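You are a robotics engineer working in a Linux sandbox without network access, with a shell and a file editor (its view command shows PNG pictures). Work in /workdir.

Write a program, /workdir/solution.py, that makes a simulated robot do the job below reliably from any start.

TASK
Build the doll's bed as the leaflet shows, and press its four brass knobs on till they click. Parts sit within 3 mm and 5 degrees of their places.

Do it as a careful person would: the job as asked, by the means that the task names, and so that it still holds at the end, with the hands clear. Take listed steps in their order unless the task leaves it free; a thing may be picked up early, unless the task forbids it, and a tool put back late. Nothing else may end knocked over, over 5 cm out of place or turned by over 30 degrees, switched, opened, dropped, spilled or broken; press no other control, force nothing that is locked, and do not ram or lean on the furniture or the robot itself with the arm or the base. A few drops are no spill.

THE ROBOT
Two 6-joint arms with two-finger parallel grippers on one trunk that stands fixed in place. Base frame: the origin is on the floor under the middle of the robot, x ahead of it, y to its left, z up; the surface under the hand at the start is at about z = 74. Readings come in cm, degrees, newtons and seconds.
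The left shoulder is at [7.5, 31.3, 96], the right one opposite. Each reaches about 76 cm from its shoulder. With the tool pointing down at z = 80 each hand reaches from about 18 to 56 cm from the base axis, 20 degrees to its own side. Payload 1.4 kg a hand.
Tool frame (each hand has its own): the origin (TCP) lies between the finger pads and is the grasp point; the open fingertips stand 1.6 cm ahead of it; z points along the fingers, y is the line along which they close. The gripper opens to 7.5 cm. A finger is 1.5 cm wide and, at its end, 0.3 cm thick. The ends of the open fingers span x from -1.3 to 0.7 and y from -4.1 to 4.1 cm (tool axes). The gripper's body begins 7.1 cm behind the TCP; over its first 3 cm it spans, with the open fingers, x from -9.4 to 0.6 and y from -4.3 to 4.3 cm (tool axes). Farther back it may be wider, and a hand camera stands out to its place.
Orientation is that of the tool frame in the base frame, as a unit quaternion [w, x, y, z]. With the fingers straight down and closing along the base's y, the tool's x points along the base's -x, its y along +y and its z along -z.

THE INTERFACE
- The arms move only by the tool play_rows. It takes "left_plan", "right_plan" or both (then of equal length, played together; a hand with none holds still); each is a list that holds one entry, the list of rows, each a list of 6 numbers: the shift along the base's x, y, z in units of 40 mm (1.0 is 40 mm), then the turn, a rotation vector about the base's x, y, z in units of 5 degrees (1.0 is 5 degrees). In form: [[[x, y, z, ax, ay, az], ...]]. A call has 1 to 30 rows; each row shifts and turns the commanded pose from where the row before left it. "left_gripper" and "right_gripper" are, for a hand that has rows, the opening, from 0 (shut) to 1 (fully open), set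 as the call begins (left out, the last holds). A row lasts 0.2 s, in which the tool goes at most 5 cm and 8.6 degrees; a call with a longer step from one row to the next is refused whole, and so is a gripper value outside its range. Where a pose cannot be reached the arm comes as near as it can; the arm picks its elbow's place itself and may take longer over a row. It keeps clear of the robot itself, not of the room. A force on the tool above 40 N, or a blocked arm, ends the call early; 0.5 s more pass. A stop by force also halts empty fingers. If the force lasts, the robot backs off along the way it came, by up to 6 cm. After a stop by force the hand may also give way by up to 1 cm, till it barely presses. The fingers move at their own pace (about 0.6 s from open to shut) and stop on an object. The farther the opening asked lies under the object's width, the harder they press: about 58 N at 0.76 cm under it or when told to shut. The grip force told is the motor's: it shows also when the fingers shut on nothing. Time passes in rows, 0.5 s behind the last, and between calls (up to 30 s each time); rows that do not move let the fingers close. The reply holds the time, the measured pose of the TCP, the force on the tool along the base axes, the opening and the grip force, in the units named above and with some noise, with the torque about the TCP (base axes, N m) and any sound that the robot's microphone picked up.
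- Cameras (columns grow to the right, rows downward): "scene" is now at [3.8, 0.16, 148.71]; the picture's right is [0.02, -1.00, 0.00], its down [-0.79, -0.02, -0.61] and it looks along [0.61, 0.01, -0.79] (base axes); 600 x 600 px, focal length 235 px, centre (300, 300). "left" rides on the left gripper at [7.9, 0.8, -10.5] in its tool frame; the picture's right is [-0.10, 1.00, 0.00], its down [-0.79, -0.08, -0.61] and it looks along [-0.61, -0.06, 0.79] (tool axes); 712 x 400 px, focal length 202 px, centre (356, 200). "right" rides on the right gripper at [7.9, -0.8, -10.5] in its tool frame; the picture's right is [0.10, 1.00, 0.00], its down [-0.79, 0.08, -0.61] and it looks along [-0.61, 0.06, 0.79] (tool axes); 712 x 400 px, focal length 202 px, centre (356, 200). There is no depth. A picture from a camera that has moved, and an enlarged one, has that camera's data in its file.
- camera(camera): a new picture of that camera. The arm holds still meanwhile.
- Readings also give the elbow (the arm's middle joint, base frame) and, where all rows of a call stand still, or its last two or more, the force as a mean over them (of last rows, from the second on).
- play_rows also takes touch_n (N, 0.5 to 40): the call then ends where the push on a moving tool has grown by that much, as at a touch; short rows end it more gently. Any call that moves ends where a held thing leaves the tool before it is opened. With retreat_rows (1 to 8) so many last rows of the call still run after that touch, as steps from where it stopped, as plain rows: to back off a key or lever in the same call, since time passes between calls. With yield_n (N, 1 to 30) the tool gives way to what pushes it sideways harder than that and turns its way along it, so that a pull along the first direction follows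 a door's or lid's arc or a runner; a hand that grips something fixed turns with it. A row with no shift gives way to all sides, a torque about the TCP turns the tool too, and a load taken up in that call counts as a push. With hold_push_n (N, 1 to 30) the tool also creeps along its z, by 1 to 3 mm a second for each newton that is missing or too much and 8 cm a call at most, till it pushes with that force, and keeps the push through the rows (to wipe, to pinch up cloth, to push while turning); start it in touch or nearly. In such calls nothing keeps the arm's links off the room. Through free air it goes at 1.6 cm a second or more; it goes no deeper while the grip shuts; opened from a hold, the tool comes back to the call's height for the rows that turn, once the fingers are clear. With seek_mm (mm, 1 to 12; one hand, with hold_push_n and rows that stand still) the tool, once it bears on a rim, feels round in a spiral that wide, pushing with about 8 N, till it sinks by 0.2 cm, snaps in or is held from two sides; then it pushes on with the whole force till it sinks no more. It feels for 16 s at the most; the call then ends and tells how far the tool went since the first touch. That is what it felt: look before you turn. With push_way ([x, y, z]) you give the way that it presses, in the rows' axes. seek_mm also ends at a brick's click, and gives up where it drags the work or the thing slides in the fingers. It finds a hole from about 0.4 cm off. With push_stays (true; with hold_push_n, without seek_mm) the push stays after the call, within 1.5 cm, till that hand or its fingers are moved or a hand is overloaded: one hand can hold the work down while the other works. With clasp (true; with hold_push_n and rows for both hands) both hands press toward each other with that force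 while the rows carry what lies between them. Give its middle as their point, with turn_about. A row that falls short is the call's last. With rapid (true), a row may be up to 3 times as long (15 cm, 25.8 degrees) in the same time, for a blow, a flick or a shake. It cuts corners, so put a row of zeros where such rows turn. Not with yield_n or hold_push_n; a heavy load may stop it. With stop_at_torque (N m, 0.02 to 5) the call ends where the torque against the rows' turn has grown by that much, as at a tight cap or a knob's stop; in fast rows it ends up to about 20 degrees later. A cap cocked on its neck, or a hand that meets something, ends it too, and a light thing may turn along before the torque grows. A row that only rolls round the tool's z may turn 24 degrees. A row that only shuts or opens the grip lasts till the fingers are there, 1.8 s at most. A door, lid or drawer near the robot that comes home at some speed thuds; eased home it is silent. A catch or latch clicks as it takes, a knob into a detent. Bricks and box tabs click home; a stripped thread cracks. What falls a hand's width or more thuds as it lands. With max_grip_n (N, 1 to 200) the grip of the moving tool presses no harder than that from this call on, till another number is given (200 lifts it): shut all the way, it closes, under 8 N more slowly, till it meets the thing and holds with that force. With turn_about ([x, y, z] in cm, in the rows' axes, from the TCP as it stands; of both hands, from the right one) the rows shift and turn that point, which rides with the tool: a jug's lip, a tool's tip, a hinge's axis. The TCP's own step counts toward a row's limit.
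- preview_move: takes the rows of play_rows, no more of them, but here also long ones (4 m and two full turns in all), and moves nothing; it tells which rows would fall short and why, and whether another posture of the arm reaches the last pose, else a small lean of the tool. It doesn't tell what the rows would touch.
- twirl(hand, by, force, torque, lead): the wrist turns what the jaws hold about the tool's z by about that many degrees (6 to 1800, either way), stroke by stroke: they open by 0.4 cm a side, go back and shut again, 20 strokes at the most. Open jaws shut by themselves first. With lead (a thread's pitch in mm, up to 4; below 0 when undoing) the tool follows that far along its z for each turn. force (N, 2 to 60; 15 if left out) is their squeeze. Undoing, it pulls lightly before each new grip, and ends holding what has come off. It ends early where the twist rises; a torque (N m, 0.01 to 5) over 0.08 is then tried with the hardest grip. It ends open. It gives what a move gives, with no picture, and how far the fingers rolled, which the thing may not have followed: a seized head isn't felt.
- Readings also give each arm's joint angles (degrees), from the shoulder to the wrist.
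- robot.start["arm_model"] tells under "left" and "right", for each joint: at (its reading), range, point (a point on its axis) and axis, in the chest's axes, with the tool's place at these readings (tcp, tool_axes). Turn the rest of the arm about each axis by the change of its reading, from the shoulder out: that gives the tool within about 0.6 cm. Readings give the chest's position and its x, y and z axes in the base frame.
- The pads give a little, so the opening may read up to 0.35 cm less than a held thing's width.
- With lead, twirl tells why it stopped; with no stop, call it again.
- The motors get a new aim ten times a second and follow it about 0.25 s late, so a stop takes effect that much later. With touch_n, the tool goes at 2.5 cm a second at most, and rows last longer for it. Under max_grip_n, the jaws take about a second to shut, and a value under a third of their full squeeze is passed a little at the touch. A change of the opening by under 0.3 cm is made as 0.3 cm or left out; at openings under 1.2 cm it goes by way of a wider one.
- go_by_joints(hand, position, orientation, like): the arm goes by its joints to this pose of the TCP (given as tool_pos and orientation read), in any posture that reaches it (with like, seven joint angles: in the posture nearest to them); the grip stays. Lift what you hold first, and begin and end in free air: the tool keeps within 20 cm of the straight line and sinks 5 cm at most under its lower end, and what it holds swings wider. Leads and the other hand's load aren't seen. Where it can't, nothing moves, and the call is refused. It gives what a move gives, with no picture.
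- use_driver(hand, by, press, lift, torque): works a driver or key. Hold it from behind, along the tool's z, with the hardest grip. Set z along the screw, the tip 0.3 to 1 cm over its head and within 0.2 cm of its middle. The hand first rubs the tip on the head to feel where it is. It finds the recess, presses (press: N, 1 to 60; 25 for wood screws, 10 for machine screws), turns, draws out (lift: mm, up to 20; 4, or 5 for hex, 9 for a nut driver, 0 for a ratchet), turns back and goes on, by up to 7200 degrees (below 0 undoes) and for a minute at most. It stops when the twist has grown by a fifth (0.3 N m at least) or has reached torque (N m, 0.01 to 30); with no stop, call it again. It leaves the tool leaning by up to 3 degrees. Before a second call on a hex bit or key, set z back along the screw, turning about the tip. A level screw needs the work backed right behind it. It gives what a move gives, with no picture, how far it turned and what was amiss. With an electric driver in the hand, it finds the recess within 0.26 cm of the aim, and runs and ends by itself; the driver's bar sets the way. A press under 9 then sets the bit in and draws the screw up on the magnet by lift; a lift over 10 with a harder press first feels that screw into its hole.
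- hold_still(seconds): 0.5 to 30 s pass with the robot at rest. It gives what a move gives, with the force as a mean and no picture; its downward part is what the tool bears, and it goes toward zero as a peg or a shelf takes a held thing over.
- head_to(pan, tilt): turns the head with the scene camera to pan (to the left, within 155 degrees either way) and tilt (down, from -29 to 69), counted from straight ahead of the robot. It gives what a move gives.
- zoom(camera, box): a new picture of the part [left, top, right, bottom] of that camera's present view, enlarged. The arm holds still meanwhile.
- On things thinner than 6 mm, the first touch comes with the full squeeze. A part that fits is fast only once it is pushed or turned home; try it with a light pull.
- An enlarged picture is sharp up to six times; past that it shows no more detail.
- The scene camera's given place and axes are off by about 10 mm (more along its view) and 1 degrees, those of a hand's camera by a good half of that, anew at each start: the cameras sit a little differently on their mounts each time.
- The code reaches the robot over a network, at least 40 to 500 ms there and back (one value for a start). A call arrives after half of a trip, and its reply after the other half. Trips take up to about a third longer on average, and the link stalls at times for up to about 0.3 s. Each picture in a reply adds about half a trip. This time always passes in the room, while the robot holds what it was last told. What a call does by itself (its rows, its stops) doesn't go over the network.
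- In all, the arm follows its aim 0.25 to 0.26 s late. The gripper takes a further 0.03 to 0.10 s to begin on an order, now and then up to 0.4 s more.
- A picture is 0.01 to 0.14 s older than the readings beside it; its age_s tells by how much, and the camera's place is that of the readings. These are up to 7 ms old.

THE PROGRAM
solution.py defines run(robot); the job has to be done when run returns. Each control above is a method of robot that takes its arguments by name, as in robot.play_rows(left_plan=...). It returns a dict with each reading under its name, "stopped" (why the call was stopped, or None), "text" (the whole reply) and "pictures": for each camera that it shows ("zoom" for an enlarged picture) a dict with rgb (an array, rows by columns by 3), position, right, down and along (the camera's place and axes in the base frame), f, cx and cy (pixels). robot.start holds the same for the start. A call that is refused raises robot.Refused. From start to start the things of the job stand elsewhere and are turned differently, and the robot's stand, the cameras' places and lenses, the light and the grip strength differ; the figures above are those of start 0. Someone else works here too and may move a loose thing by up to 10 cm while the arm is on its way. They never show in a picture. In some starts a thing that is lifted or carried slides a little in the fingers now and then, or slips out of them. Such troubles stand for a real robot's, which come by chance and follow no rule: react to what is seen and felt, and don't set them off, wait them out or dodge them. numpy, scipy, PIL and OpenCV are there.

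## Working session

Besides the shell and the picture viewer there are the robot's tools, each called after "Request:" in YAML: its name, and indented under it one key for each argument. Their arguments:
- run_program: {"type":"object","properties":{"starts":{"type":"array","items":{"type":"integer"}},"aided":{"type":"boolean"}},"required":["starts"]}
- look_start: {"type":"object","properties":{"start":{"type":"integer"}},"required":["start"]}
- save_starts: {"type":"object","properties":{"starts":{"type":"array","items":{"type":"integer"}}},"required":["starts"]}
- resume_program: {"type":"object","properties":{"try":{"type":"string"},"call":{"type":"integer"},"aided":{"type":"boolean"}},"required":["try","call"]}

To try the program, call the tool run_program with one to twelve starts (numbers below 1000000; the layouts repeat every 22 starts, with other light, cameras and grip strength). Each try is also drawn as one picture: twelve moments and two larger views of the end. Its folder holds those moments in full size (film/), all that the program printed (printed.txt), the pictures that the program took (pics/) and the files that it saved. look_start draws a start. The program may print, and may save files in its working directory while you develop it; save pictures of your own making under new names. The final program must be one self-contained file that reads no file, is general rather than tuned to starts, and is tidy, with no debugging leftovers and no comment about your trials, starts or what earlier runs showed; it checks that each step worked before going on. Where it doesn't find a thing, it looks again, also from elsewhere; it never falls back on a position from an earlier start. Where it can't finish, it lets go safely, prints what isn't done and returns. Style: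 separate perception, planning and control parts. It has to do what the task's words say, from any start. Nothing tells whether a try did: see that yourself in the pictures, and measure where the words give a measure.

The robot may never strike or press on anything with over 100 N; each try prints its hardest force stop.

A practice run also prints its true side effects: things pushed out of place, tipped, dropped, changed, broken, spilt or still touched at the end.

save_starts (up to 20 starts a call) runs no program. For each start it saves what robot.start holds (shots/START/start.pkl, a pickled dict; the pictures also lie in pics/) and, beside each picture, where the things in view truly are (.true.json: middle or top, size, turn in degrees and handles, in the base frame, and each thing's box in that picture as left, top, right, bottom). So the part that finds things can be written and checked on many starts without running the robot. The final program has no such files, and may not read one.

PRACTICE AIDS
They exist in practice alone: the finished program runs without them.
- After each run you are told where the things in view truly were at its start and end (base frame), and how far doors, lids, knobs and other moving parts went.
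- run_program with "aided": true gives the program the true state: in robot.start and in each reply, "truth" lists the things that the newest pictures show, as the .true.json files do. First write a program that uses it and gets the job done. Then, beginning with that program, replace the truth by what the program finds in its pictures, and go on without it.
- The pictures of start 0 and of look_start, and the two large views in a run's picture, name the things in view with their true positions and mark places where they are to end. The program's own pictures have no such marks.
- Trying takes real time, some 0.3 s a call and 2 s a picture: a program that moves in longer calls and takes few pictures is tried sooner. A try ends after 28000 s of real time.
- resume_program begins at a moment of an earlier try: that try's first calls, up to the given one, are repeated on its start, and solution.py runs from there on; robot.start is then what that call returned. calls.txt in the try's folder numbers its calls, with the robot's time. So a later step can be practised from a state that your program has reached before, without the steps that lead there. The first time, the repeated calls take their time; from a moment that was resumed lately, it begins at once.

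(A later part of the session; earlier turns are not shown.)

```bash
cd /workdir && cat src/h_drive.py src/i_hand.py src/j_job.py
```

```text
# ======================================================================================
# Control: driving the soft joints
# ======================================================================================

class Link:
    """The connection to the robot; keeps the newest readings."""

    def __init__(self, robot):
        self.robot, self.readings = robot, dict(robot.start)

    def call(self, name, **arguments):
        reply = getattr(self.robot, name)(**arguments)
        self.readings = {**self.readings, **reply}
        return reply

    def picture(self, camera, box=None):
        if box is None:
            return self.call("camera", camera=camera)["pictures"][camera]
        return self.call("zoom", camera=camera, box=[int(v) for v in box])["pictures"]["zoom"]


def eased(rows):
    """Shares of a way, one for each row, that begin and end slowly."""
    return (1 - np.cos(np.linspace(0, np.pi, max(1, int(np.ceil(rows))) + 1)[1:])) / 2


class Drive:
    """Moves one arm along joint paths.

    A joint moves only when its aim leads it by more than its friction, so the aim runs ahead by
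    that much and is put back on the joint at the end, which keeps it from creeping on. The leads
    are corrected by what each move falls short.
    """

    FRICTION = np.array([0.5, 1.6, 1.08, 1.35, 1.15, 0.92])
    DROOP = np.array([0, -0.2, -0.15, 0, 0, 0])
    SCATTER = np.array([0.1, 0.15, 0.24, 0.2, 0.13, 0.11])
    STIFFNESS = np.array([80, 80, 80, 10, 10, 10])  # N m per radian
    ROW_SHIFT, ROW_TURN = 4.6, 8.0

    def __init__(self, link, side):
        self.link, self.side = link, side
        self.linkage = Linkage(link.readings["arm_model"][side], link.readings["chest position"])
        self.aim = self.q
        self.lead = {1: self.DROOP + self.FRICTION, -1: self.DROOP - self.FRICTION}

    def reading(self, name):
        return self.link.readings[f"{self.side}_{name}"]

    @property
    def centre(self):
        return (self.lead[1] + self.lead[-1]) / 2

    @property
    def q(self):
        """Joint angles, sharpened by the finer reading of the tool's pose."""
        q = self.linkage.from_reading(self.reading("joint angles"))
        w, x, y, z = self.reading("orientation")
        read = Pose(self.reading("tool_pos"), Rotation.from_quat([x, y, z, w]).as_matrix())
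        noise = np.r_[np.full(3, 0.012), np.full(3, 0.0009), np.full(6, 0.04)]
        rows = np.vstack([self.linkage.jacobian(q), np.eye(6)]) / noise[:, None]
        miss = np.r_[self.linkage.pose(q).twist_to(read), np.zeros(6)] / noise
        return q + np.linalg.lstsq(rows, miss, rcond=None)[0]

    def anchor(self, q):
        """Sets the aim outright, in free air."""
        pose = self.linkage.pose(q)
        x, y, z, w = Rotation.from_matrix(pose.R).as_quat().tolist()
        self.link.call("go_by_joints", hand=self.side, position=pose.p.tolist(), orientation=[w, x, y, z])
        self.aim = np.array(q, float)

    def _rows_needed(self, a, b):
        shift, turn = self.linkage.pose(a).gap_to(self.linkage.pose(b))
        return max(shift / self.ROW_SHIFT, turn / self.ROW_TURN, np.abs(b - a).max() / 12)

    def play(self, aims, opening=None):
        """Plays joint aims as rows; returns the reply."""
        chain, options = [self.aim], {}
        for aim in np.clip(aims, self.linkage.low + 0.3, self.linkage.high - 0.3):
            count = max(1, int(np.ceil(self._rows_needed(chain[-1], aim))))
            chain.extend(np.linspace(chain[-1], aim, count + 1)[1:])
        poses = [self.linkage.pose(aim) for aim in chain]
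        twists = np.array([a.twist_to(b) for a, b in zip(poses, poses[1:])])
        rows = np.c_[twists[:, :3] / 4, np.degrees(twists[:, 3:]) / 5]
        if opening is not None:
            options[f"{self.side}_gripper"] = float(np.clip(opening / FULL_OPENING, 0, 1))
        for begin in range(0, len(rows), 30):
            part = rows[begin:begin + 30]
            reply = self.link.call("play_rows", **{f"{self.side}_plan": [part.tolist()]}, **options)
            self.aim = chain[begin + len(part)]
            if reply["stopped"]:
                break
        return reply

    def grip(self, opening):
        return self.play([self.aim], opening)

    def follow(self, path, opening=None, wait=0):
        """Goes through joint angles, one set for each row, after `wait` rows at rest."""
        turning = self.q
        aims, ways = [turning + self.centre] * wait, np.zeros(6)
        for q in path:
            moving = np.abs(q - turning) > 0.03
            ways, turning = np.where(moving, np.sign(q - turning), ways), np.where(moving, q, turning)
            aims.append(q + np.select([ways > 0, ways < 0], [self.lead[1], self.lead[-1]], self.centre))
        reply = self.play(aims + aims[-1:] + [path[-1] + self.centre], opening)
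        if not reply["stopped"]:
            self._adapt(ways, path[-1] - self.q)
        return reply

    def _adapt(self, ways, short):
        for way, lead in self.lead.items():
            gain = np.select([ways == way, ways == -way], [0.45, 0.15], 0)
            usual = self.DROOP + way * self.FRICTION
            self.lead[way] = np.clip(lead + gain * np.clip(short, -0.6, 0.6), usual - 1, usual + 1)

    def travel(self, waypoints, opening=None, wait=0):
        """Goes straight, by the joints, from waypoint to waypoint."""
        legs = zip([self.q] + waypoints, waypoints)
        path = [a + share * (b - a) for a, b in legs for share in eased(self._rows_needed(a, b) / 0.62)]
        return self.follow(path, opening, wait)

    def bearing_down(self, q, newtons):
        """How far the aims have to lead for the tool to push straight down with a force."""
        torque = np.degrees(self.linkage.jacobian(q)[2]) / 100 * -newtons
        return np.degrees(torque / self.STIFFNESS)


# ======================================================================================
# Control: what a hand does with a part
# ======================================================================================

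class Setback(Exception):
    """A step didn't work; the job goes on from what it then finds."""


def key_points(*rows):
    """Rows of a point and its tolerances along the same axes; a point off the middle has a twin."""
    rows = np.array([(*point, *tolerance) for point, tolerance in rows], float)
    return np.vstack([rows, (rows * (-1, -1, 1, 1, 1, 1))[rows[:, :2].any(1)]])


FINGER_KEYS = key_points(((0, 1.5, 0.8), (0.2, 0.16, 0.18)), ((0, 0, -8), (0.6, 0.4, 9)))
JOINT_KEYS = {"tall end": key_points(((RAIL_X, 0, 0), (0.3, 0.08, 0.12)), ((0, 0, 7), (9, 0.2, 9))),
              "short end": key_points(((RAIL_X, 0, 0), (0.12, 0.035, 0.12)), ((0, 0, 7), (9, 0.15, 9))),
              "rail": key_points(((END_SPACING / 2, 0, 0), (0.04, 0.1, 0.13)), ((0, 0, 3), (9, 0.15, 9))),
              "slat": key_points(((5.1, 0, 0), (0.1, 0.09, 0.14)), ((0, 0, 3), (9, 0.17, 9))),
              "knob": key_points(((0, 0, -KNOB_MIDDLE), (0.05, 0.05, 0.1)), ((0, 0, 3), (0.25, 0.25, 9))),
              **{kind: key_points(((7.8, 0, 0), (0.1, 0.04, 0.13)), ((0, 0, 10), (9, 0.3, 9))) for kind in PANELS}}
JOINT_SETS = np.array(list(itertools.product((False, True), repeat=6))[1:])


def best_nudge(rows, miss):
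    """The step of the fewest and steadiest joints that takes away a miss (in tolerances)."""
    def trial(used):
        own, step = rows[:, used], np.zeros(6)
        step[used] = np.linalg.solve(own.T @ own + 0.15 * np.eye(used.sum()), own.T @ miss)
        left = miss - rows @ step
        scatter = np.sum((own * Drive.SCATTER[used]) ** 2)
        return left @ left + scatter + 0.15 * step @ step + 100 * max(0, np.abs(left).max() - 0.7), step

    return min(map(trial, JOINT_SETS), key=first)[1]


class Hand:
    GATE, BITE = 0.28, 0.3
    IN_GRIP = freedom((0.35, 0.06, 0.35), (0.8, 4, 0.8))
    BALL_IN_GRIP = freedom((0.25, 0.06, 0.25), 6)

    def __init__(self, world, planner, arm):
        self.world, self.planner, self.arm, self.drive = world, planner, arm, arm.drive
        self.load, self.grasp = None, None

    # ---- moving -----------------------------------------------------------------------

    def _checked(self, reply):
        """Takes in what a move did, and notices a lost part or a stop."""
        self.world.update()
        lost = self.load is not None and self.arm.opening < self.grasp.width - 0.45
        if lost:
            self.world.parts.remove(self.load)
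            self.load = None
        if reply["stopped"]:
            self.drive.anchor(self.arm.q - (0, 2, 0, 0, 0, 0))
            self.world.update()
        if lost or reply["stopped"]:
            raise Setback("the part left the fingers" if lost else f"the arm stopped: {reply['stopped']}")
        return reply

    def _joints_for(self, pose):
        q = self.arm.calibration.solve(pose.p, pose.R)
        if self.arm.linkage.room(q) < 0.5:
            raise Setback("a pose is out of reach")
        return q

    def travel(self, goal, opening=None):
        """Goes round everything to these joint angles."""
        route = self.arm.linkage.room(goal) > 0.5 and self.planner.route(self.arm, goal, max(opening or 0, self.arm.opening), self.load)
        if not route:
            raise Setback("no way is clear")
        self._checked(self.drive.travel(route, opening))

    def go_near(self, pose, opening=None):
        self.travel(self.planner.vantage(self.arm, pose, opening or self.arm.opening, self.load), opening)

    def glide(self, *poses, speed=1.1, opening=None, wait=0):
        """Takes the tool along straight lines through these poses, by `speed` cm a row."""
        path = []
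        for a, b in zip((self.arm.tool.pose, *poses), poses):
            shift, turn = a.gap_to(b)
            path += [self._joints_for(a.toward(b, share)) for share in eased(max(shift, turn / 4) / speed)]
        self._checked(self.drive.follow(path, opening, wait))

    def rise(self, height, **options):
        self.glide(self.arm.tool.pose.shifted(EZ * height), **options)

    def rest(self):
        if np.abs(self.arm.q - rest_joints(self.arm)).max() > 5:
            self.travel(rest_joints(self.arm))

    def _motion(self, points):
        """How points that ride on the tool move for a degree of each joint."""
        J = self.arm.linkage.jacobian(self.arm.q + self.arm.calibration.error(self.arm.q))
        return J[:3].T + cross(J[3:].T[None], (points - self.arm.tool.pose.p)[:, None])

    def _miss(self, body, goal, keys, above=0.0):
        """How far key points are off, in tolerances, and how the joints change that.

        A body that is to wait `above` its goal has to be where the shoulder alone would take it there.
        """
        points = body.pose(keys[:, :3])
        motion, miss = self._motion(points), goal(keys[:, :3]) - points
        if above:
            slant = motion[:, 1] / motion[:, 1, 2:] - EZ
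            miss = miss - slant * miss[:, 2:] + EZ * above
            motion = motion - slant[:, None] * motion[..., 2:]
        rows = np.swapaxes(motion @ goal.R / keys[:, None, 3:], 1, 2).reshape(-1, 6)
        return rows, (miss @ goal.R / keys[:, 3:]).ravel()

    def steer(self, body, goal, keys, above=0.0, slack=1.0, tries=8):
        """Nudges the joints till a body is at its goal; returns how many nudges that took."""
        for count in range(tries):
            rows, miss = self._miss(body, goal, keys, above)
            if np.abs(miss).max() <= slack * (1 + 0.04 * count):
                return count
            self._checked(self.drive.follow([self.arm.q + best_nudge(rows / slack, miss / slack)]))
        return tries

    def _dip(self, body, level):
        """Lowers a body's origin to a level by the shoulder alone, the steadiest way down."""
        for _ in range(3):
            way = level - body.pose.p[2]
            if way > -0.09:
                break
            step = way / self._motion(body.pose.p[None])[0, 1, 2]
            self._checked(self.drive.follow([self.arm.q + (0, step * share, 0, 0, 0, 0) for share in (0.5, 1)]))

    def _roomiest(self, poses, width, obstacles):
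        """The opening that leaves the fingers most room about a part of this width, and that room."""
        q = np.array([self.arm.calibration.solve(pose.p, pose.R) for pose in poses])
        openings = width + np.array([0.9, 1.2, 1.6, 2.1, 2.8])
        gaps = [min(np.nan_to_num(self.planner.clearance(self.arm, q, opening, obstacles, floor=False)).min(),
                    (opening - width) / 2) for opening in openings]
        return openings[np.argmax(gaps)], max(gaps)

    # ---- taking -----------------------------------------------------------------------

    def _approach(self, part, pick, span, lift):
        """Comes down till the open fingers stand about a part."""
        poses = [pick.shifted(EZ * lift * share) for share in (0, 0.3, 0.6)]
        opening, room = self._roomiest(poses, span, self.planner.obstacles(part))
        if room < 0.1:
            raise Setback(f"the fingers have no room about the {part.kind}")
        if room < 0.7:
            above = pick.shifted(EZ * min(lift, 3.2))
            self.glide(pick.shifted(EZ * lift), above, opening=opening)
            self.steer(self.arm.tool, above, FINGER_KEYS, slack=1.3, tries=3)
            self.glide(pick, speed=0.8)
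        else:
            self.glide(pick.shifted(EZ * (lift - 0.8)), pick, opening=opening)
        self.steer(self.arm.tool, pick, FINGER_KEYS, tries=4)

    def _close_on(self, part, grasp, pick):
        self._checked(self.drive.grip(0))
        if not -0.4 < self.arm.opening - grasp.width < 0.35 and not (grasp.rough and self.arm.opening > 1):
            self.drive.grip(grasp.span + 1.2)
            self.world.update()
            self.rise(self.planner.LIFT)
            raise Setback(f"the fingers didn't get the {part.kind}")
        off = self.arm.tool.pose.twist_to(pick).reshape(2, 3) @ self.arm.tool.pose.R
        part.parent, part.local = self.arm.tool, Pose(off[0] * (1, 0, 1), rot_vec(off[1] * EY)) @ grasp.local.inv
        part.doubt = self.BALL_IN_GRIP if part.kind == "knob" else self.IN_GRIP
        self.load, self.grasp = part, Grasp(grasp.local, min(grasp.width, self.arm.opening + 0.05), 0)

    def take(self, carry):
        part, grasp, lift = carry.part, carry.grasp, self.planner.LIFT
        expected = part.pose
        self.go_near(carry.pick.shifted(EZ * lift), grasp.span + 2)
        if not self.world.inspect(part, self.arm):
            raise Setback(f"the {part.kind} isn't where it was")
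        found = nearest_twin(part.kind, part.pose, expected)
        shift, turn = expected.gap_to(found)
        if shift > 2 or turn > 15:
            raise Setback(f"the {part.kind} lies otherwise than thought")
        pick = found @ expected.inv @ carry.pick
        self._approach(part, pick, grasp.span, lift)
        self._close_on(part, grasp, pick)
        self.rise(lift)

    # ---- putting ----------------------------------------------------------------------

    def _tool_for(self, pose, height=0.0):
        return pose.shifted(EZ * height) @ self.load.local.inv

    def let_go(self, settled, height):
        """Opens the fingers and draws them up; the part is expected to come to rest at a pose."""
        part, tool = self.load, self.arm.tool.pose
        poses = [tool.shifted(EZ * height * share) for share in (0, 0.3, 0.6)]
        opening, _ = self._roomiest(poses, self.grasp.width, self.planner.obstacles(part))
        self.load = None
        part.place(settled)
        part.doubt = looseness(part.kind, settled, self.world.board) * 0.4
        self._checked(self.drive.grip(opening))
        self.rise(height)

    def set_down(self, carry):
        part, lift = self.load, self.planner.LIFT
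        self.go_near(self._tool_for(carry.release, lift))
        self.world.look(self.arm, {part: part.doubt})
        goal = self._tool_for(nearest_twin(part.kind, carry.release, part.pose), 0.2)
        self.glide(goal.shifted(EZ * (lift - 1)), goal)
        self.steer(self.arm.tool, goal, FINGER_KEYS * (1, 1, 1, 2, 3, 1), tries=3)
        self.let_go(carry.settled, lift)

    def _study(self, slot):
        """Looks closely at the held part and its joint; returns the part's place there."""
        part = self.load
        entry = slot.pose.shifted(EZ * ENTRY[part.kind])
        focus = [pose(key[:3] + box(-2, 2, -2, 2, -2, 2)) for pose in (entry, part.pose)
                 for key in JOINT_KEYS[part.kind] if key[5] < 1]
        beside = [slot.supports[0].part.pose(box(-9, 9, -2, 2, 0, 8))] if part.kind == "short end" else []
        self.world.look(self.arm, {part: part.doubt, self.world.bed: on_table(0.2, 0.6)},
                        np.vstack(focus), np.vstack(focus + beside))
        return nearest_twin(part.kind, slot.pose, part.pose)

    def _line_up(self, slot):
        """Brings the held part to the gate just over its joint, till a look finds it there."""
        part, keys, entry = self.load, JOINT_KEYS[self.load.kind], EZ * ENTRY[self.load.kind]
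        seat = self._study(slot)
        if part.pose.p[2] > (seat.p + entry)[2] + 1.2:
            self.glide(self._tool_for(seat.shifted(entry), 1.8), self._tool_for(seat.shifted(entry), 0.6))
            seat = self._study(slot)
        for _ in range(4):
            if part.family == "end":
                nudges = self.steer(part, seat.shifted(EZ * 0.17), keys)
            else:
                nudges = self.steer(part, seat.shifted(entry), keys, self.GATE)
            if nudges:
                seat = self._study(slot)
            goal, above = (seat.shifted(EZ * 0.17), 0) if part.family == "end" else (seat.shifted(entry), self.GATE)
            if np.abs(self._miss(part, goal, keys, above)[1]).max() < 1.4:
                break
        return seat

    def _enter(self, slot, seat):
        """Lowers the part a little way into its joint; returns whether it went in."""
        part, entry = self.load, ENTRY[self.load.kind]
        self._dip(part, seat.p[2] + entry - self.BITE)
        seat = self._study(slot)
        keys = JOINT_KEYS[part.kind]
        keys = keys[keys[:, 5] < 1, :3]
        off = (part.pose(keys) - seat(keys)) @ seat.R
        return off[:, 2].max() < entry - 0.08 and np.abs(off[:, :2]).max() < 0.3

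    def seat(self, carry, slot):
        """Puts the held part in its slot."""
        part = self.load
        self.go_near(self._tool_for(carry.release, HOVER[part.kind]))
        for _ in range(3):
            seat = self._line_up(slot)
            if part.family == "end" or self._enter(slot, seat):
                break
            self.rise(1.5)
        else:
            raise Setback(f"the {slot.name} doesn't go in")
        seat = nearest_twin(part.kind, slot.pose, part.pose)
        if part.family == "panel":
            for share in (0.65, 0.3, 0):
                goal = seat.shifted(EZ * (0.5 + share * (ENTRY[part.kind] - 0.5)))
                self.glide(self._tool_for(goal), speed=0.6)
        self.let_go(seat, self.planner.LIFT - 1.5 * (part.kind == "knob"))

    def press(self, carry):
        """Takes a knob that stands on its peg from above and presses it home; returns whether it clicked."""
        knob, lift = carry.part, self.planner.PRESS_LIFT
        expected = knob.pose
        self.go_near(carry.pick.shifted(EZ * lift), carry.grasp.width + 2.4)
        self.world.look(self.arm, {self.world.bed: on_table(0.2, 0.6)}, knob.pose(box(-3, 3, -3, 3, -4, 2)))
        pick = carry.pick.shifted(knob.pose.p - expected.p)
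        self._approach(knob, pick, carry.grasp.width, lift)
        self.steer(self.arm.tool, pick, FINGER_KEYS, slack=0.6, tries=4)
        self._checked(self.drive.grip(0))
        clicked = abs(self.arm.opening - carry.grasp.width) < 0.4 and self._bear_down()
        self._checked(self.drive.grip(carry.grasp.width + 2))
        self.rise(lift + 1)
        return clicked

    def _bear_down(self):
        q, clicked = self.arm.q, False
        for newtons in (8, 13, 18, 23, 28, 33, 38):
            reply = self.drive.play([q + self.drive.centre + self.drive.bearing_down(q, newtons)] * 3)
            clicked = "click" in reply["text"]
            if clicked or reply["stopped"]:
                break
        self._checked(self.drive.play(np.linspace(self.drive.aim, self.drive.q + self.drive.centre, 4)[1:]))
        return clicked


# ======================================================================================
# The job
# ======================================================================================

class Job:
    ATTEMPTS = 10

    def __init__(self, robot):
        link = Link(robot)
        self.world = World(link, [Drive(link, side) for side in ("left", "right")])
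        self.planner = Planner(self.world)
        self.hands = {arm: Hand(self.world, self.planner, arm) for arm in self.world.arms}

    def rest(self, but=None):
        for arm, hand in self.hands.items():
            if arm is not but:
                hand.rest()

    def hand(self, arm):
        """One arm's hand, with the other arm out of its way."""
        self.rest(but=arm)
        return self.hands[arm]

    def prepare(self):
        """Finds the board and the parts, and how the arms and their cameras truly stand."""
        world = self.world
        for arm in world.arms:
            arm.drive.anchor(arm.q - (0, 8, 0, 0, 0, 0))
            arm.drive.travel([rest_joints(arm)], FULL_OPENING)
        if not world.first_survey():
            raise Setback("the board isn't in sight")
        for arm in world.arms:
            side = np.sign(arm.linkage.base[1])
            for k, (x, y, z, yaw) in enumerate(((40, side * 10, 102, -side * 30),
                                                (42, np.clip(world.board.pose.p[1], -8, 8) + side * 28, 97, 0))):
                self.hand(arm).travel(arm.calibration.solve(np.array([x, y, z]), leaning(10, yaw)))
                picture = world.link.picture(arm.side)
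                if k == 0:
                    arm.fit_camera([world.start_pictures[arm.side], picture])
                view = View(picture, arm.camera)
                world.fit([view], arm)
                world.find_missing(view)
        self.planner.choose_site()
        world.bed.local = self.planner.slots[0].pose.toward(self.planner.slots[1].pose, 0.5)

    def search(self, kind):
        """Looks for a missing part from the head, then with each hand from above."""
        world = self.world
        self.rest()
        world.survey()
        for arm, y, x in itertools.product(world.arms, (30, 8, 52), (40, 28)):
            if not world.missing(kind):
                return
            q = arm.calibration.solve(np.array([x, y * np.sign(arm.linkage.base[1]), 101]), leaning(5))
            if arm.linkage.room(q) > 3:
                self.hand(arm).travel(q)
                view = world.hand_view(arm)
                world.fit([view], arm)
                world.find_missing(view, every_way=True)

    def move(self, carry, slot):
        hand = self.hand(carry.arm)
        hand.take(carry)
        if carry.settled is not None:
            hand.set_down(carry)
            return
        hand.seat(carry, slot)
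        if not self.world.confirm(carry.part, slot, carry.arm):
            raise Setback(f"the {slot.name} isn't in its place")

    def recover(self):
        """Leaves no part in a hand."""
        for arm, hand in self.hands.items():
            if hand.load is not None:
                hand.set_down(self.planner.put_aside(hand.load, arm))

    def attempt(self, step, *arguments):
        """Repeats a step till it is done, for some attempts; returns whether it is."""
        for _ in range(self.ATTEMPTS):
            try:
                self.recover()
                if step(*arguments):
                    return True
            except Setback as setback:
                print(f"Setback: {setback}.")
        return False

    def make_room(self):
        """Moves one loose part out of the bed's way; returns whether none is left to move."""
        for part in filter(self.planner.in_the_way, self.world.loose()):
            slot = [slot for slot in self.planner.slots if slot.kind == part.kind][-1]
            carry = self.planner.next_carry([part], slot, for_long=True)
            if carry:
                self.move(carry, slot)
                return False
        return True

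    def fill(self, slot):
        """Makes one move toward filling a slot; returns whether it is filled."""
        carry = self.planner.next_carry(self.world.loose(slot.kind), slot)
        if carry is None:
            self.search(slot.kind)
            raise Setback(f"no {slot.kind} was within reach")
        self.move(carry, slot)
        return slot.part is not None

    def press(self, slot):
        carry = self.planner.press(slot.part)
        if carry is None:
            raise Setback(f"the {slot.name} can't be reached from above")
        return self.hand(carry.arm).press(carry)

    def build(self):
        """Builds the bed in the leaflet's order; returns what is left undone."""
        self.prepare()
        self.attempt(self.make_room)
        for k, slot in enumerate(self.planner.slots):
            if not (self.attempt(self.fill, slot) and (slot.kind != "knob" or self.attempt(self.press, slot))):
                return [later.name for later in self.planner.slots[k:]]
        return []


def run(robot):
    job = Job(robot)
    undone = job.build()
    job.rest()
    print("Not done: " + ", ".join(undone) + "." if undone else "The bed is built.")
```

```bash
cd /workdir && cat dev/harness.py dev/state.py dev/b.sh dev/build.sh dev/cfg.json; ls dev runs
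```

```text
class Stop(BaseException): pass
H=dict(n=0,pics=0,depth=0,t0=time.time(),limit=1e9,job=None,fits=0)
def log(*a):
    j=H['job']; t=j.world.link.readings['time'] if j else 0
    H['log'].write(f"{H['n']:4d} {t:6.1f} "+' '*H['depth']+' '.join(f'{x:.2f}' if isinstance(x,float) else str(x) for x in a)+'\n'); H['log'].flush()
def rec(**k): pickle.dump(dict(n=H['n'],**k),H['rec']); H['rec'].flush()
def fp(p): return f'({p.p[0]:.2f},{p.p[1]:.2f},{p.p[2]:.2f} y{p.yaw:.1f} t{p.tilt:.1f})'
def hook(cls,name,before=None,after=None):
    old=getattr(cls,name)
    def new(self,*a,**k):
        c=before(self,*a,**k) if before else None
        H['depth']+=1
        try: r=old(self,*a,**k)
        finally: H['depth']-=1
        if after: after(self,c,r,*a,**k)
        return r
    setattr(cls,name,new)
def install():
    np.set_printoptions(precision=2,suppress=True,linewidth=250)
    H['log']=open('log.txt','w'); H['rec']=open('rec.pkl','wb')
    def call_b(s,name,**k):
        if s.readings['time']>H['limit'] or os.path.exists('/workdir/dev/STOP'): raise Stop()
    def call_a(s,c,r,name,**k):
        H['n']+=1
        odd=[l for l in r['text'].split('\n') if not l.startswith(('time','left_','right_','chest','head pan','left joints','right joints')) and l.strip()]
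        if name in('camera','zoom'):
            for p in r['pictures'].values(): p['rgb']=np.ascontiguousarray(p['rgb']); H.setdefault('ids',{})[id(p['rgb'])]=(H['pics'],{q:v for q,v in p.items() if q!='rgb'}); H['pics']+=1
            odd=[l for l in odd if 'ound' in l or 'hear' in l]
        if odd or r['stopped']: log('!!',name,r['stopped'],' | '.join(odd)[:300])
    hook(Link,'call',call_b,call_a)
    def fol_a(s,c,r,path,*a,**k):
        rec(t='move',side=s.side,q0=c[0],lead=c[1],goal=path[-1],prev=path[-3:],rows=len(path),q=s.q,F=s.reading('contact_force'),T=s.reading('wrist_torque'))
        log('mv',s.side[0],len(path),'d',path[-1]-c[0],'e',s.q-path[-1])
    hook(Drive,'follow',lambda s,*a,**k:(s.q,{w:v.copy() for w,v in s.lead.items()}),fol_a)
    hook(Drive,'grip',None,lambda s,c,r,o:log('grip',float(o),'->',s.reading('width')))
    def tag(f):
        W=H['job'].world
        return 'bed' if f is W.bed else W.parts.index(f) if f in W.parts else None
    def vtag(v):
        W=H['job'].world; cams={id(W.scene):'scene',**{id(a.camera):a.side for a in W.arms}}
        return (cams[id(v.camera)],*H['ids'].get(id(v.rgb),(None,None)))
    def fit_b(s,views,arm=None,suspects=None):
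        s.update(); return snap(H['job']),{f:f.pose for f in [*(suspects or {}),*([arm.tool] if arm else [])]},{tag(f):b for f,b in (suspects or {}).items()},list(s.parts),time.process_time(),{f:f.local for f in suspects or {}}
    def fit_a(s,c,r,views,arm=None,suspects=None):
        rec(t='fit',k=H['fits'],before=c[0],after=snap(H['job']),views=[vtag(v) for v in views],arm=arm and arm.side,suspects=c[2]); 
        o=f"FIT#{H['fits']} v{len(views)} q{r.quality():.2f}"; H['fits']+=1
        for f,p in c[1].items():
            g=c[5][f].gap_to(f.local) if f in c[5] else p.gap_to(f.pose)
            o+=f" | {getattr(f,'kind','bed' if f is s.bed else 'tool')} {g[0]:.2f},{g[1]:.1f}"+(f" q{r.quality(f):.2f}/{r.seen(f)} {fp(f.pose)}" if f.solid else '')
        gone=[p.kind+fp(p.pose) for p in c[3] if p not in s.parts]
        log(o,('GONE '+str(gone)) if gone else '',f'{time.process_time()-c[4]:.1f}s')
    hook(World,'fit',fit_b,fit_a)
    def truth(kind=None):
        T=H['job'].world.link.readings.get('truth') or []; T=T['things'] if isinstance(T,dict) else T
        return T
    def near_truth(part):
        T=[t for t in truth() if part.family in t['name']]
        if not T: return ''
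        t=min(T,key=lambda t:norm(np.array(t['centre'])-part.middle)); return f"T{t['centre']} y{t['yaw']} t{t['tilt']} d{np.array(t['centre'])-part.middle}"
    H['near_truth']=near_truth
    def insp_a(s,c,r,part,arm):
        g=c.gap_to(nearest_twin(part.kind,part.pose,c)); log('inspect',r,part.kind,fp(part.pose),f'moved {g[0]:.2f},{g[1]:.0f}',near_truth(part)); rec(t='inspect',after=snap(H['job']),pics=H['pics'])
    hook(World,'inspect',lambda s,part,arm:part.pose,insp_a)
    hook(World,'confirm',None,lambda s,c,r,part,slot,arm:log('CONFIRM',r,slot.name,fp(part.pose),'slot',fp(slot.pose),near_truth(part)))
    hook(World,'find_missing',lambda s,*a,**k:list(s.parts),lambda s,c,r,*a,**k:len(c)!=len(s.parts) and log('found',[p.kind+fp(p.pose) for p in s.parts if p not in c]))
    hook(Hand,'steer',lambda s,b,g,k,above=0.,**kw:log('steer',s._miss(b,g,k,above)[1].round(1)),lambda s,c,r,b,g,k,above=0.,**kw:r and log('steered',r,s._miss(b,g,k,above)[1].round(1)))
    def study_a(s,c,r,slot):
        p=s.load; K=JOINT_KEYS[p.kind]; K=K[K[:,5]<1,:3]; log('study off',((p.pose(K)-r(K))@r.R-EZ*ENTRY[p.kind]).ravel(),near_truth(p),*[near_truth(u.part) for u in slot.supports])
    hook(Hand,'_study',None,study_a)
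    hook(Hand,'_enter',None,lambda s,c,r,*a:log('ENTER',r))
    hook(Hand,'_roomiest',None,lambda s,c,r,*a:log('room',float(r[0]),float(r[1])))
    def step_b(s,step,*a): pass
    def mark(s,*a): rec(t='step',state=snap(s)); log('----')
    for n in('fill','make_room','press'): hook(Job,n,mark)
    hook(Job,'move',lambda s,c,slot:log('MOVE',c.part.kind,fp(c.part.pose),'->',slot.name if c.settled is None else 'park',fp(c.release),c.arm.side,f'cost {c.cost:.1f} rough {c.grasp.rough} lean {np.degrees(np.arccos(-c.pick.R[2,2])):.0f}'))
    hook(Hand,'press',lambda s,c:log('PRESS',fp(c.part.pose),c.arm.side,f'lean {np.degrees(np.arccos(-c.pick.R[2,2])):.0f}'),lambda s,c,r,*a:log('PRESSED',r))
    oi=Setback.__init__
    def init(s,*a): oi(s,*a); log('SETBACK',*a)
    Setback.__init__=init
    globals()['print']=lambda *a:None
def layout_of(st):
    best=[]
    for k in range(20):
        d=json.load(open('/workdir/dev/layouts.json'))[str(k)]; best.append((norm(np.array(d)-np.r_[st['left_tool_pos'],st['right_tool_pos'],st['head pan, tilt']]),k))
    return min(best)
def run(robot):
    import builtins
    install(); cfg=json.load(open('/workdir/dev/cfg.json')); H['limit']=cfg.get('limit',1e9); out=''
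    try:
        if cfg.get('resume'):
            d,n=cfg['resume']; d='/workdir/runs/'+d; st=pickle.load(open(d+'/start.pkl','rb')); now=dict(robot.start)
            job=Job(FakeRobot(st)); job.world.link.robot=robot; H['job']=job; H['n']=n
            restore(job,[r for r in records(d) if r['t']=='step' and r['n']==n][-1]['state']); job.prepare=lambda:None
        else:
            st=dict(robot.start); job=H['job']=Job(robot)
        pickle.dump(st,open('start.pkl','wb')); H['layout']=layout_of(st)[1]; log('cwd',os.getcwd(),layout_of(st))
        out=experiment(job,cfg)
    except Stop: out='stopped'
    except Exception: log(traceback.format_exc()); out=traceback.format_exc()[-200:]
    rec(t='end',state=snap(H['job'])); log('END',out)
    builtins.print(out,f"calls {H['n']} pics {H['pics']} real {time.time()-H['t0']:.0f} cpu {time.process_time():.0f}")
def experiment(job,cfg):
    only=cfg.get('slots',{}).get(str(H['layout']))
    if only is None:
        u=job.build(); job.rest(); return f'undone {u[:1]}'
    job.prepare()
    if 1 not in only: job.planner.room_before=lambda kind:[] if 'end' in kind else job.planner.ghosts(job.planner.slots[:1]); job.planner.in_the_way=lambda p:'end' not in p.kind and gap_between(p,job.planner.room_before(p.kind))<1.5 and p.family not in('panel','holder')
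    job.attempt(job.make_room)
    for k in only:
        slot=job.planner.slots[k]
        if not(job.attempt(job.fill,slot) and (slot.kind!='knob' or job.attempt(job.press,slot))): return 'failed '+slot.name
    job.rest(); return 'ok'
import pickle,time,traceback,os,json,glob
def _P(p): return (p.p.copy(),p.R.copy())
def snap(job):
    W=job.world; tags={id(W.bed):'bed',**{id(a.tool):a.side for a in W.arms}}
    def part(p): return dict(kind=p.kind,local=_P(p.local),parent=tags.get(id(p.parent)),built=p.built,doubt=p.doubt,extra={k:v for k,v in vars(p).items() if isinstance(v,(bool,int,float))})
    idx=lambda p: W.parts.index(p) if p in W.parts else None
    cams={id(W.scene):'scene',**{id(a.camera):a.side for a in W.arms}}
    S=job.planner.slots
    return dict(scene=_P(W.scene.local),board=_P(W.board.local),bed=_P(W.bed.local),felt={cams[id(k)]:v for k,v in W.felt.items()},
        readings={k:v for k,v in W.link.readings.items() if k not in('pictures','arm_model')},
        arms=[dict(cam=_P(a.camera.local),x=a.calibration.x.copy(),P=a.calibration.P.copy(),at=a.calibration.looked_at.copy(),aim=a.drive.aim.copy(),lead={k:v.copy() for k,v in a.drive.lead.items()},
                   load=idx(job.hands[a].load),grasp=job.hands[a].grasp and (_P(job.hands[a].grasp.local),job.hands[a].grasp.width)) for a in W.arms],
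        parts=[part(p) for p in W.parts],holder=W.holder and part(W.holder),site=S and _P(S[0].pose@Pose((0,-END_SPACING/2,0))),slots=[idx(s.part) for s in S])
def restore(job,s,readings=True):
    W=job.world; tags={'bed':W.bed,None:None,**{a.side:a.tool for a in W.arms}}; cams={'scene':W.scene,**{a.side:a.camera for a in W.arms}}
    def part(d):
        p=Part(d['kind'],Pose(*d['local'])); vars(p).update(d['extra']); p.parent=tags[d['parent']]; p.built=d['built']; p.doubt=d['doubt']; return p
    W.scene.local,W.board.local,W.bed.local=(Pose(*s[k]) for k in('scene','board','bed')); W.felt={cams[k]:v for k,v in s['felt'].items()}
    if readings: W.link.readings={**W.link.readings,**s['readings']}
    W.parts=[part(d) for d in s['parts']]; W.holder=s['holder'] and part(s['holder'])
    for a,d in zip(W.arms,s['arms']):
        a.camera.local=Pose(*d['cam']); c=a.calibration; c.x,c.P,c.looked_at=d['x'].copy(),d['P'].copy(),d['at'].copy(); a.drive.aim=d['aim']; a.drive.lead={k:v.copy() for k,v in d['lead'].items()}
        h=job.hands[a]; h.load=None if d['load'] is None else W.parts[d['load']]; h.grasp=d['grasp'] and Grasp(Pose(*d['grasp'][0]),d['grasp'][1],0)
    if s['site']:
        job.planner.slots=bed_slots(Pose(*s['site']))
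        for sl,k in zip(job.planner.slots,s['slots']): sl.part=None if k is None else W.parts[k]
    W.update()
class FakeRobot:
    def __init__(s,st): s.start=st
def records(d):
    out=[]
    with open(d+'/rec.pkl','rb') as f:
        while True:
            try: out.append(pickle.load(f))
            except Exception: return out
#!/bin/bash
cd /workdir; rm -f dev/STOP; dev/build.sh dev/state.py dev/harness.py "$@"
#!/bin/bash
# usage: build.sh [extra.py ...]  -> solution.py
cd /workdir; cat src/*.py "$@" > solution.py; python -c "import ast;ast.parse(open('solution.py').read())"; wc -l solution.py
{"limit":230,"slots":{"2":[0,13,11],"5":[0,13,11],"8":[0,13,11],"14":[0,13,11],"17":[0,9,13],"12":[0,9,13],"9":[0,9,13]}}
dev:
b.sh
base.py
build.sh
cfg.json
draw.py
dry.py
dryall.sh
env.py
harness.py
kin.py
layouts.json
mock.py
mont.py
param.py
rp.py
shape.py
state.py
surv.py
svy.py
truth.py
util.py
why.py
x_press.py

runs:
002_start0
003_start17
004_start0
005_start0
006_start0
007_start1
007_start12
007_start17
007_start18
008_start1
008_start17
009_start0
009_start1
009_start2
009_start3
009_start4
009_start5
009_start6
009_start7
009_start8
009_start9
010_start0
011_start1
011_start10
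011_start12
011_start14
011_start17
011_start2
011_start3
011_start4
011_start5
011_start6
011_start7
011_start8
012_start0
012_start1
012_start12
012_start14
012_start17
012_start2
012_start3
012_start4
012_start5
012_start7
012_start8
012_start9
```

```bash
cd /workdir && grep -h CONFIRM runs/012_*/log.txt | cut -c1-220; cat dev/shape.py | head -70
```

```text
  80  138.5   CONFIRM True tall end (42.16,10.32,74.90 y0.2 t0.0) slot (42.45,10.30,74.90 y-0.1 t0.0) T[41.0, 10.0, 83.5] y-90.0 t0 d[-1.16 -0.32 -0.05]
 106  170.1   CONFIRM False short end (42.38,-16.61,74.90 y-179.7 t0.0) slot (42.38,-16.47,74.90 y0.3 t0.0) T[41.4, -16.9, 81.5] y90.0 t0 d[-0.98 -0.29 -0.05]
 130  194.7   CONFIRM False short end (42.26,-16.56,74.90 y-0.2 t0.0) slot (41.83,-16.40,74.90 y-0.9 t0.0) T[41.2, -16.9, 81.5] y90.0 t0 d[-1.06 -0.34 -0.05]
 158  217.3   CONFIRM False short end (42.09,-16.54,74.90 y0.1 t0.0) slot (41.87,-16.45,74.90 y-0.7 t0.0) T[41.0, -16.8, 81.5] y90.0 t0 d[-1.09 -0.26 -0.05]
  67  113.7   CONFIRM True tall end (46.43,7.20,74.90 y-0.8 t0.0) slot (46.47,7.18,74.90 y-0.7 t0.0) T[46.3, 8.0, 83.5] y-90.0 t0 d[-0.13  0.8  -0.05]
  97  149.4   CONFIRM False short end (45.89,-19.64,74.90 y-1.3 t0.0) slot (45.65,-19.37,74.90 y-2.0 t0.0) T[46.1, -18.9, 81.5] y-91.0 t0 d[ 0.21  0.74 -0.05]
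 127  175.5   CONFIRM False short end (46.04,-19.70,74.90 y-0.5 t0.0) slot (45.66,-19.50,74.90 y-1.8 t0.0) T[46.3, -18.9, 81.5] y-90.0 t0 d[ 0.26  0.8  -0.05]
 156  199.9   CONFIRM False short end (45.98,-19.69,74.90 y-1.0 t0.0) slot (45.67,-19.52,74.90 y-1.8 t0.0) T[46.2, -18.9, 81.5] y-90.0 t0 d[ 0.22  0.79 -0.05]
 187  226.7   CONFIRM False short end (46.00,-19.73,74.90 y-0.5 t0.0) slot (45.64,-19.51,74.90 y-1.8 t0.0) T[46.2, -18.9, 81.5] y-90.0 t0 d[ 0.2   0.83 -0.05]
  56   94.6   CONFIRM True tall end (46.96,5.02,74.90 y-0.5 t0.0) slot (47.08,5.11,74.90 y-0.3 t0.0) T[46.2, 4.9, 83.5] y-90.0 t0 d[-0.76 -0.12 -0.05]
 116  186.5   CONFIRM False tall panel (46.81,4.81,82.78 y0.9 t3.9) slot (46.91,4.95,82.10 y0.0 t0.0) T[46.2, 4.9, 87.9] y-90.0 t0 d[-0.99  0.06 -0.42]
  46   62.0   CONFIRM True tall end (46.03,16.75,74.90 y0.5 t0.0) slot (46.22,16.77,74.90 y0.5 t0.0) T[46.1, 15.4, 83.5] y-90.0 t0 d[ 0.07 -1.35 -0.05]
  88  106.2   CONFIRM True near knob of the tall end (37.40,16.63,93.20 y83.3 t0.0) slot (37.40,16.63,93.20 y-0.2 t0.0) T[37.6, 15.4, 92.9] y-96.0 t0 d[ 0.2  -1.23  0.  ]
 141  174.8   CONFIRM False far knob of the tall end (54.67,16.84,93.17 y45.2 t6.6) slot (54.67,16.69,93.20 y-0.0 t0.0) T[37.6, 15.4, 92.9] y-94.0 t0 d[-17.1   -1.41   0.03]
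  43   66.1   CONFIRM True tall end (45.35,10.55,74.90 y-0.3 t0.0) slot (45.53,10.48,74.90 y-0.1 t0.0) T[46.1, 11.6, 83.5] y-90.0 t0 d[ 0.75  1.05 -0.05]
 170  187.6   CONFIRM False tall panel (44.63,10.71,82.61 y1.3 t1.5) slot (44.70,10.70,82.10 y1.5 t0.0) T[45.6, 11.6, 87.9] y-88.0 t0 d[ 0.83  0.91 -0.26]
 203  228.0   CONFIRM False tall panel (45.44,10.42,82.49 y2.0 t4.0) slot (45.34,10.37,82.10 y1.7 t0.0) T[46.0, 11.4, 87.9] y-88.0 t0 d[ 0.18  0.96 -0.13]
  57   91.7   CONFIRM True tall end (46.62,4.97,74.90 y-0.4 t0.0) slot (46.74,5.06,74.90 y-0.5 t0.0) T[46.2, 4.9, 83.5] y-90.0 t0 d[-0.42 -0.07 -0.05]
  92  132.7   CONFIRM True near knob of the tall end (38.04,4.99,93.20 y-40.3 t0.0) slot (38.04,4.99,93.20 y-0.4 t0.0) T[37.8, 4.9, 92.9] y-75.0 t0 d[-0.24 -0.09  0.  ]
 155  210.2   CONFIRM True far knob of the tall end (55.35,4.92,93.20 y26.3 t0.0) slot (55.35,4.92,93.20 y-0.5 t0.0) T[54.7, 4.9, 92.9] y-133.0 t0 d[-0.65 -0.02  0.  ]
  78  130.4   CONFIRM True tall end (42.15,1.30,74.90 y0.2 t0.0) slot (42.09,1.30,74.90 y0.3 t0.0) T[41.4, 1.6, 83.5] y-90.0 t0 d[-0.75  0.3  -0.05]
 105  163.5   CONFIRM True short end (42.26,-25.61,74.90 y0.0 t0.0) slot (42.15,-25.66,74.90 y0.1 t0.0) T[41.4, -25.4, 81.5] y90.0 t0 d[-0.86  0.21 -0.05]
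  58   90.0   CONFIRM True tall end (42.07,19.66,74.90 y0.2 t0.0) slot (41.78,19.73,74.90 y0.4 t0.0) T[41.6, 18.9, 83.5] y-90.0 t0 d[-0.47 -0.76 -0.05]
  88  120.3   CONFIRM True near knob of the tall end (33.50,19.59,93.20 y107.3 t0.0) slot (33.50,19.59,93.20 y0.5 t0.0) T[33.0, 19.0, 92.9] y106.0 t0 d[-0.5  -0.59  0.  ]
 146  188.5   CONFIRM False far knob of the tall end (50.87,19.93,92.68 y29.8 t8.7) slot (50.92,19.89,93.20 y0.7 t0.0) T[33.0, 19.0, 92.8] y105.0 t0 d[-17.85  -0.89   0.42]
  93  164.2   CONFIRM True tall end (42.09,7.18,74.90 y0.5 t0.0) slot (42.22,7.14,74.90 y0.2 t0.0) T[40.5, 7.2, 83.5] y-90.0 t0 d[-1.59  0.02 -0.05]
 121  193.9   CONFIRM True short end (41.96,-19.62,74.90 y-0.4 t0.0) slot (41.86,-19.69,74.90 y-0.6 t0.0) T[40.2, -19.4, 81.5] y-91.0 t0 d[-1.76  0.22 -0.05]
  59   88.9   CONFIRM True tall end (42.91,-5.03,74.90 y-0.3 t0.0) slot (42.93,-4.96,74.90 y-0.4 t0.0) T[41.3, -4.0, 83.5] y-90.0 t0 d[-1.61  1.03 -0.05]
  91  121.5   CONFIRM True near knob of the tall end (34.31,-4.90,93.20 y-58.7 t0.0) slot (34.31,-4.90,93.20 y-0.4 t0.0) T[32.8, -4.0, 92.9] y-84.0 t0 d[-1.51  0.9   0.  ]
 167  200.6   CONFIRM True far knob of the tall end (51.41,-5.11,93.20 y163.7 t0.0) slot (51.41,-5.11,93.20 y-0.5 t0.0) T[49.8, -4.0, 92.9] y135.0 t0 d[-1.61  1.11  0.  ]
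  53   88.0   CONFIRM True tall end (46.65,15.51,74.90 y0.2 t0.0) slot (46.85,15.57,74.90 y0.2 t0.0) T[46.1, 14.8, 83.5] y-90.0 t0 d[-0.55 -0.71 -0.05]
import sys; sys.path.insert(0,'/workdir/dev')
from rp import *
def kind_of(b): return getattr(b,'kind','board')
def shape_cols(kind,P):
    x,y,z=P.T; o=0*x; X=lambda m:np.c_[np.sign(x)*m,o,o]; Y=lambda m:np.c_[o,np.sign(y)*m,o]; Z=lambda m:np.c_[o,o,1.*m]
    ax=np.abs(x); ay=np.abs(y); eq=lambda a,v,t=.012:np.abs(a-v)<t
    if kind=='board':
        low=z<-.5; felt=(ax<17.8)&(ay<43.8); top=~low&~felt
        return {'b_feltx':X(felt),'b_felty':Y(felt),'b_outx':X(~felt),'b_outy':Y(~felt),'b_feltz':Z(felt),'b_topz':Z(top),'b_lowz':Z(low)}
    if kind.endswith('end'):
        k=kind[0]; top=POST_TOP[kind.split()[0]]; peg=(z>top-.01)&(np.hypot(ax-PEG_X,y)<.35); bar=(ax<7.39)
        return {k+'_top':Z(z>top-.01),'e_pegtop':Z(z>top+.5),'e_out':X(ax>9.55),'e_in':X(eq(ax,7.4,.04)),'e_peg':X(peg),'e_pegr':np.c_[x-np.sign(x)*PEG_X,y,o]*peg[:,None]/.3,'e_posty':Y(eq(ay,1.1,.04)),'e_bary':Y(bar&(ay>.55)),
                'e_bartop':Z(bar&(z>7)),'e_barlow':Z(bar&(z<3.5)),'e_notchz':Z(bar&eq(z,NOTCH_FLOOR)),'e_notchin':X(eq(ax,RAIL_X-.72,.16)&(z>5.5)),'e_notchout':X(eq(ax,RAIL_X+.72,.16)&(z>5.5)),
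                'e_groovey':Y(eq(ay,.37,.04)&(ax<8.05)&(ax>7.3)),'e_groovex':X(eq(ax,8.0,.04)&(ay<.45)),'e_footy':Y(ay>2.5),'e_footz':Z(eq(z,.45,.03)),'e_foot1':Z(eq(z,1,.02))}
    if kind=='rail': return {'r_len':X(ax>15.1),'r_w':Y(1),'r_top':Z(z>2.8),'r_floor':Z(eq(z,2.4)),'r_roof':Z(eq(z,1.5)&(ax>12.7)&(ax<14.3)),'r_nin':X(eq(ax,12.82,.04)&(z<1.55)),'r_nout':X(eq(ax,14.18,.04)&(z<1.55))}
    if kind=='slat': return {'s_len':X(ax>6.95),'s_w':Y(ay>.95),'s_top':Z(z>1.45),'s_under':Z(eq(z,.6)),'s_boss':X((ax>4.9)&(ax<5.2)&(z<.59))}
    if kind=='knob':
        rad=np.c_[x,y,o]/np.maximum(np.hypot(x,y),.1)[:,None]; R=lambda m:rad*m[:,None]; h=z+KNOB_MIDDLE; r=np.hypot(x,y)
        return {'k_r':R(r>1.02),'k_rbase':R((h<.5)&(r>.8)),'k_neck':R(eq(h,.75,.2)),'k_rtop':R((h>2.4)&(r>.6)),'k_hole':R((h<.1)&(r<.5)),'k_base':Z(h<.1),'k_top':Z(h>2.6),'k_band0':Z(eq(h,1.35,.15)),'k_band1':Z(eq(h,2.1,.15))}
    if kind.endswith('panel'):
        sh=PANELS[kind][0]; heart=(ax<2)&(z<sh-.1)&(z>.5)
        return {'p_w':X(ax>7.6),'p_t':Y(1),kind[0]+'p_top':Z(np.maximum(z-sh,0)/(PANELS[kind][1]-sh)),kind[0]+'p_sh':Z(eq(z,sh)),'p_archw':np.c_[x/6.6*(z>sh+.01),o,o],kind[0]+'p_heart':Z(heart)}
    return {}
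NAMES=[n for k in['board','tall end','short end','rail','slat','knob','tall panel','short panel'] for n in shape_cols(k,np.zeros((1,3)))]; NAMES=list(dict.fromkeys(NAMES))+['grow']
def system(fit,W):
    O=fit.outlines(fit.spacing); rows,off,st,lines,scale=fit._measure(O,4); Es=[]
    for o in O:
        px,n,_=o.image(); v=o.view; pose=o.body.pose; E=np.zeros((len(px),len(NAMES)))
        for nm,d in shape_cols(kind_of(o.body),o.points).items(): E[:,NAMES.index(nm)]=np.sum((v.project(pose(o.points+.01*d))[0]-px)*n,1)*100*.1
        g=[cv2.remap(v.log,(px+k*n)[None].astype(np.float32),None,cv2.INTER_LINEAR)[0].mean(1) for k in(-2,2)]; E[:,-1]=(g[0]-g[1])*.1; Es.append(E)
    like=st*np.exp(-.5*off**2/(np.hypot(.6,.035*scale)[:,None]**2+.4)); like/=like.sum(1,keepdims=True)+.25
    k=len(fit.x); x=fit.x; fit.x=np.zeros(k+len(NAMES)); step,N=fit._solve(np.c_[rows,np.vstack(Es)],off,like,lines,scale); p=N@step; N[k:,k:]-=np.eye(len(NAMES))
    return N[k:,k:]-N[k:,:k]@np.linalg.solve(N[:k,:k],N[:k,k:]),p[k:]-N[k:,:k]@np.linalg.solve(N[:k,:k],p[:k])
if __name__=='__main__':
    out=[]; SS=0; qq=0
    for name in sys.argv[1:]:
        r=Run(name); S=0;q=0
        for k in list(r.fits)[::2]:
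            V,a,_=r.at(k,'after'); W=r.W
            if not V or not a: continue
            free={p:(p.doubt*2 if p.parent is a.tool or p.doubt[2].any() else on_table(.3,1.5)) for p in W.things}; free[a.tool]=freedom(.3,.5); free[W.scene]=freedom(.3,.2)
            for b in W.arms:
                if any(v.camera is b.camera for v in V): free[b.tool]=freedom(.3,.5)
            for p in W.things:
                if p.parent is a.tool: free[p]=freedom(.3,3)
            f=Fit(V,W.things+[W.board],free,W.screens,7).refine((5,4,3))
            if f.quality()>.7: s_,q_=system(f,W); S=S+s_; q=q+q_
        out.append((S,q)); SS=SS+S; qq=qq+q
    I=np.eye(len(qq)); m=np.linalg.solve(SS+I,qq)*.1; J=np.array([np.linalg.solve(SS-S+I,qq-q)*.1 for S,q in out])
    print('  '.join(f'{n} {1000*m:+.0f}±{1000*s:.0f}' for n,m,s in zip(NAMES,m,J.std(0)*np.sqrt(len(out)-1))))
```

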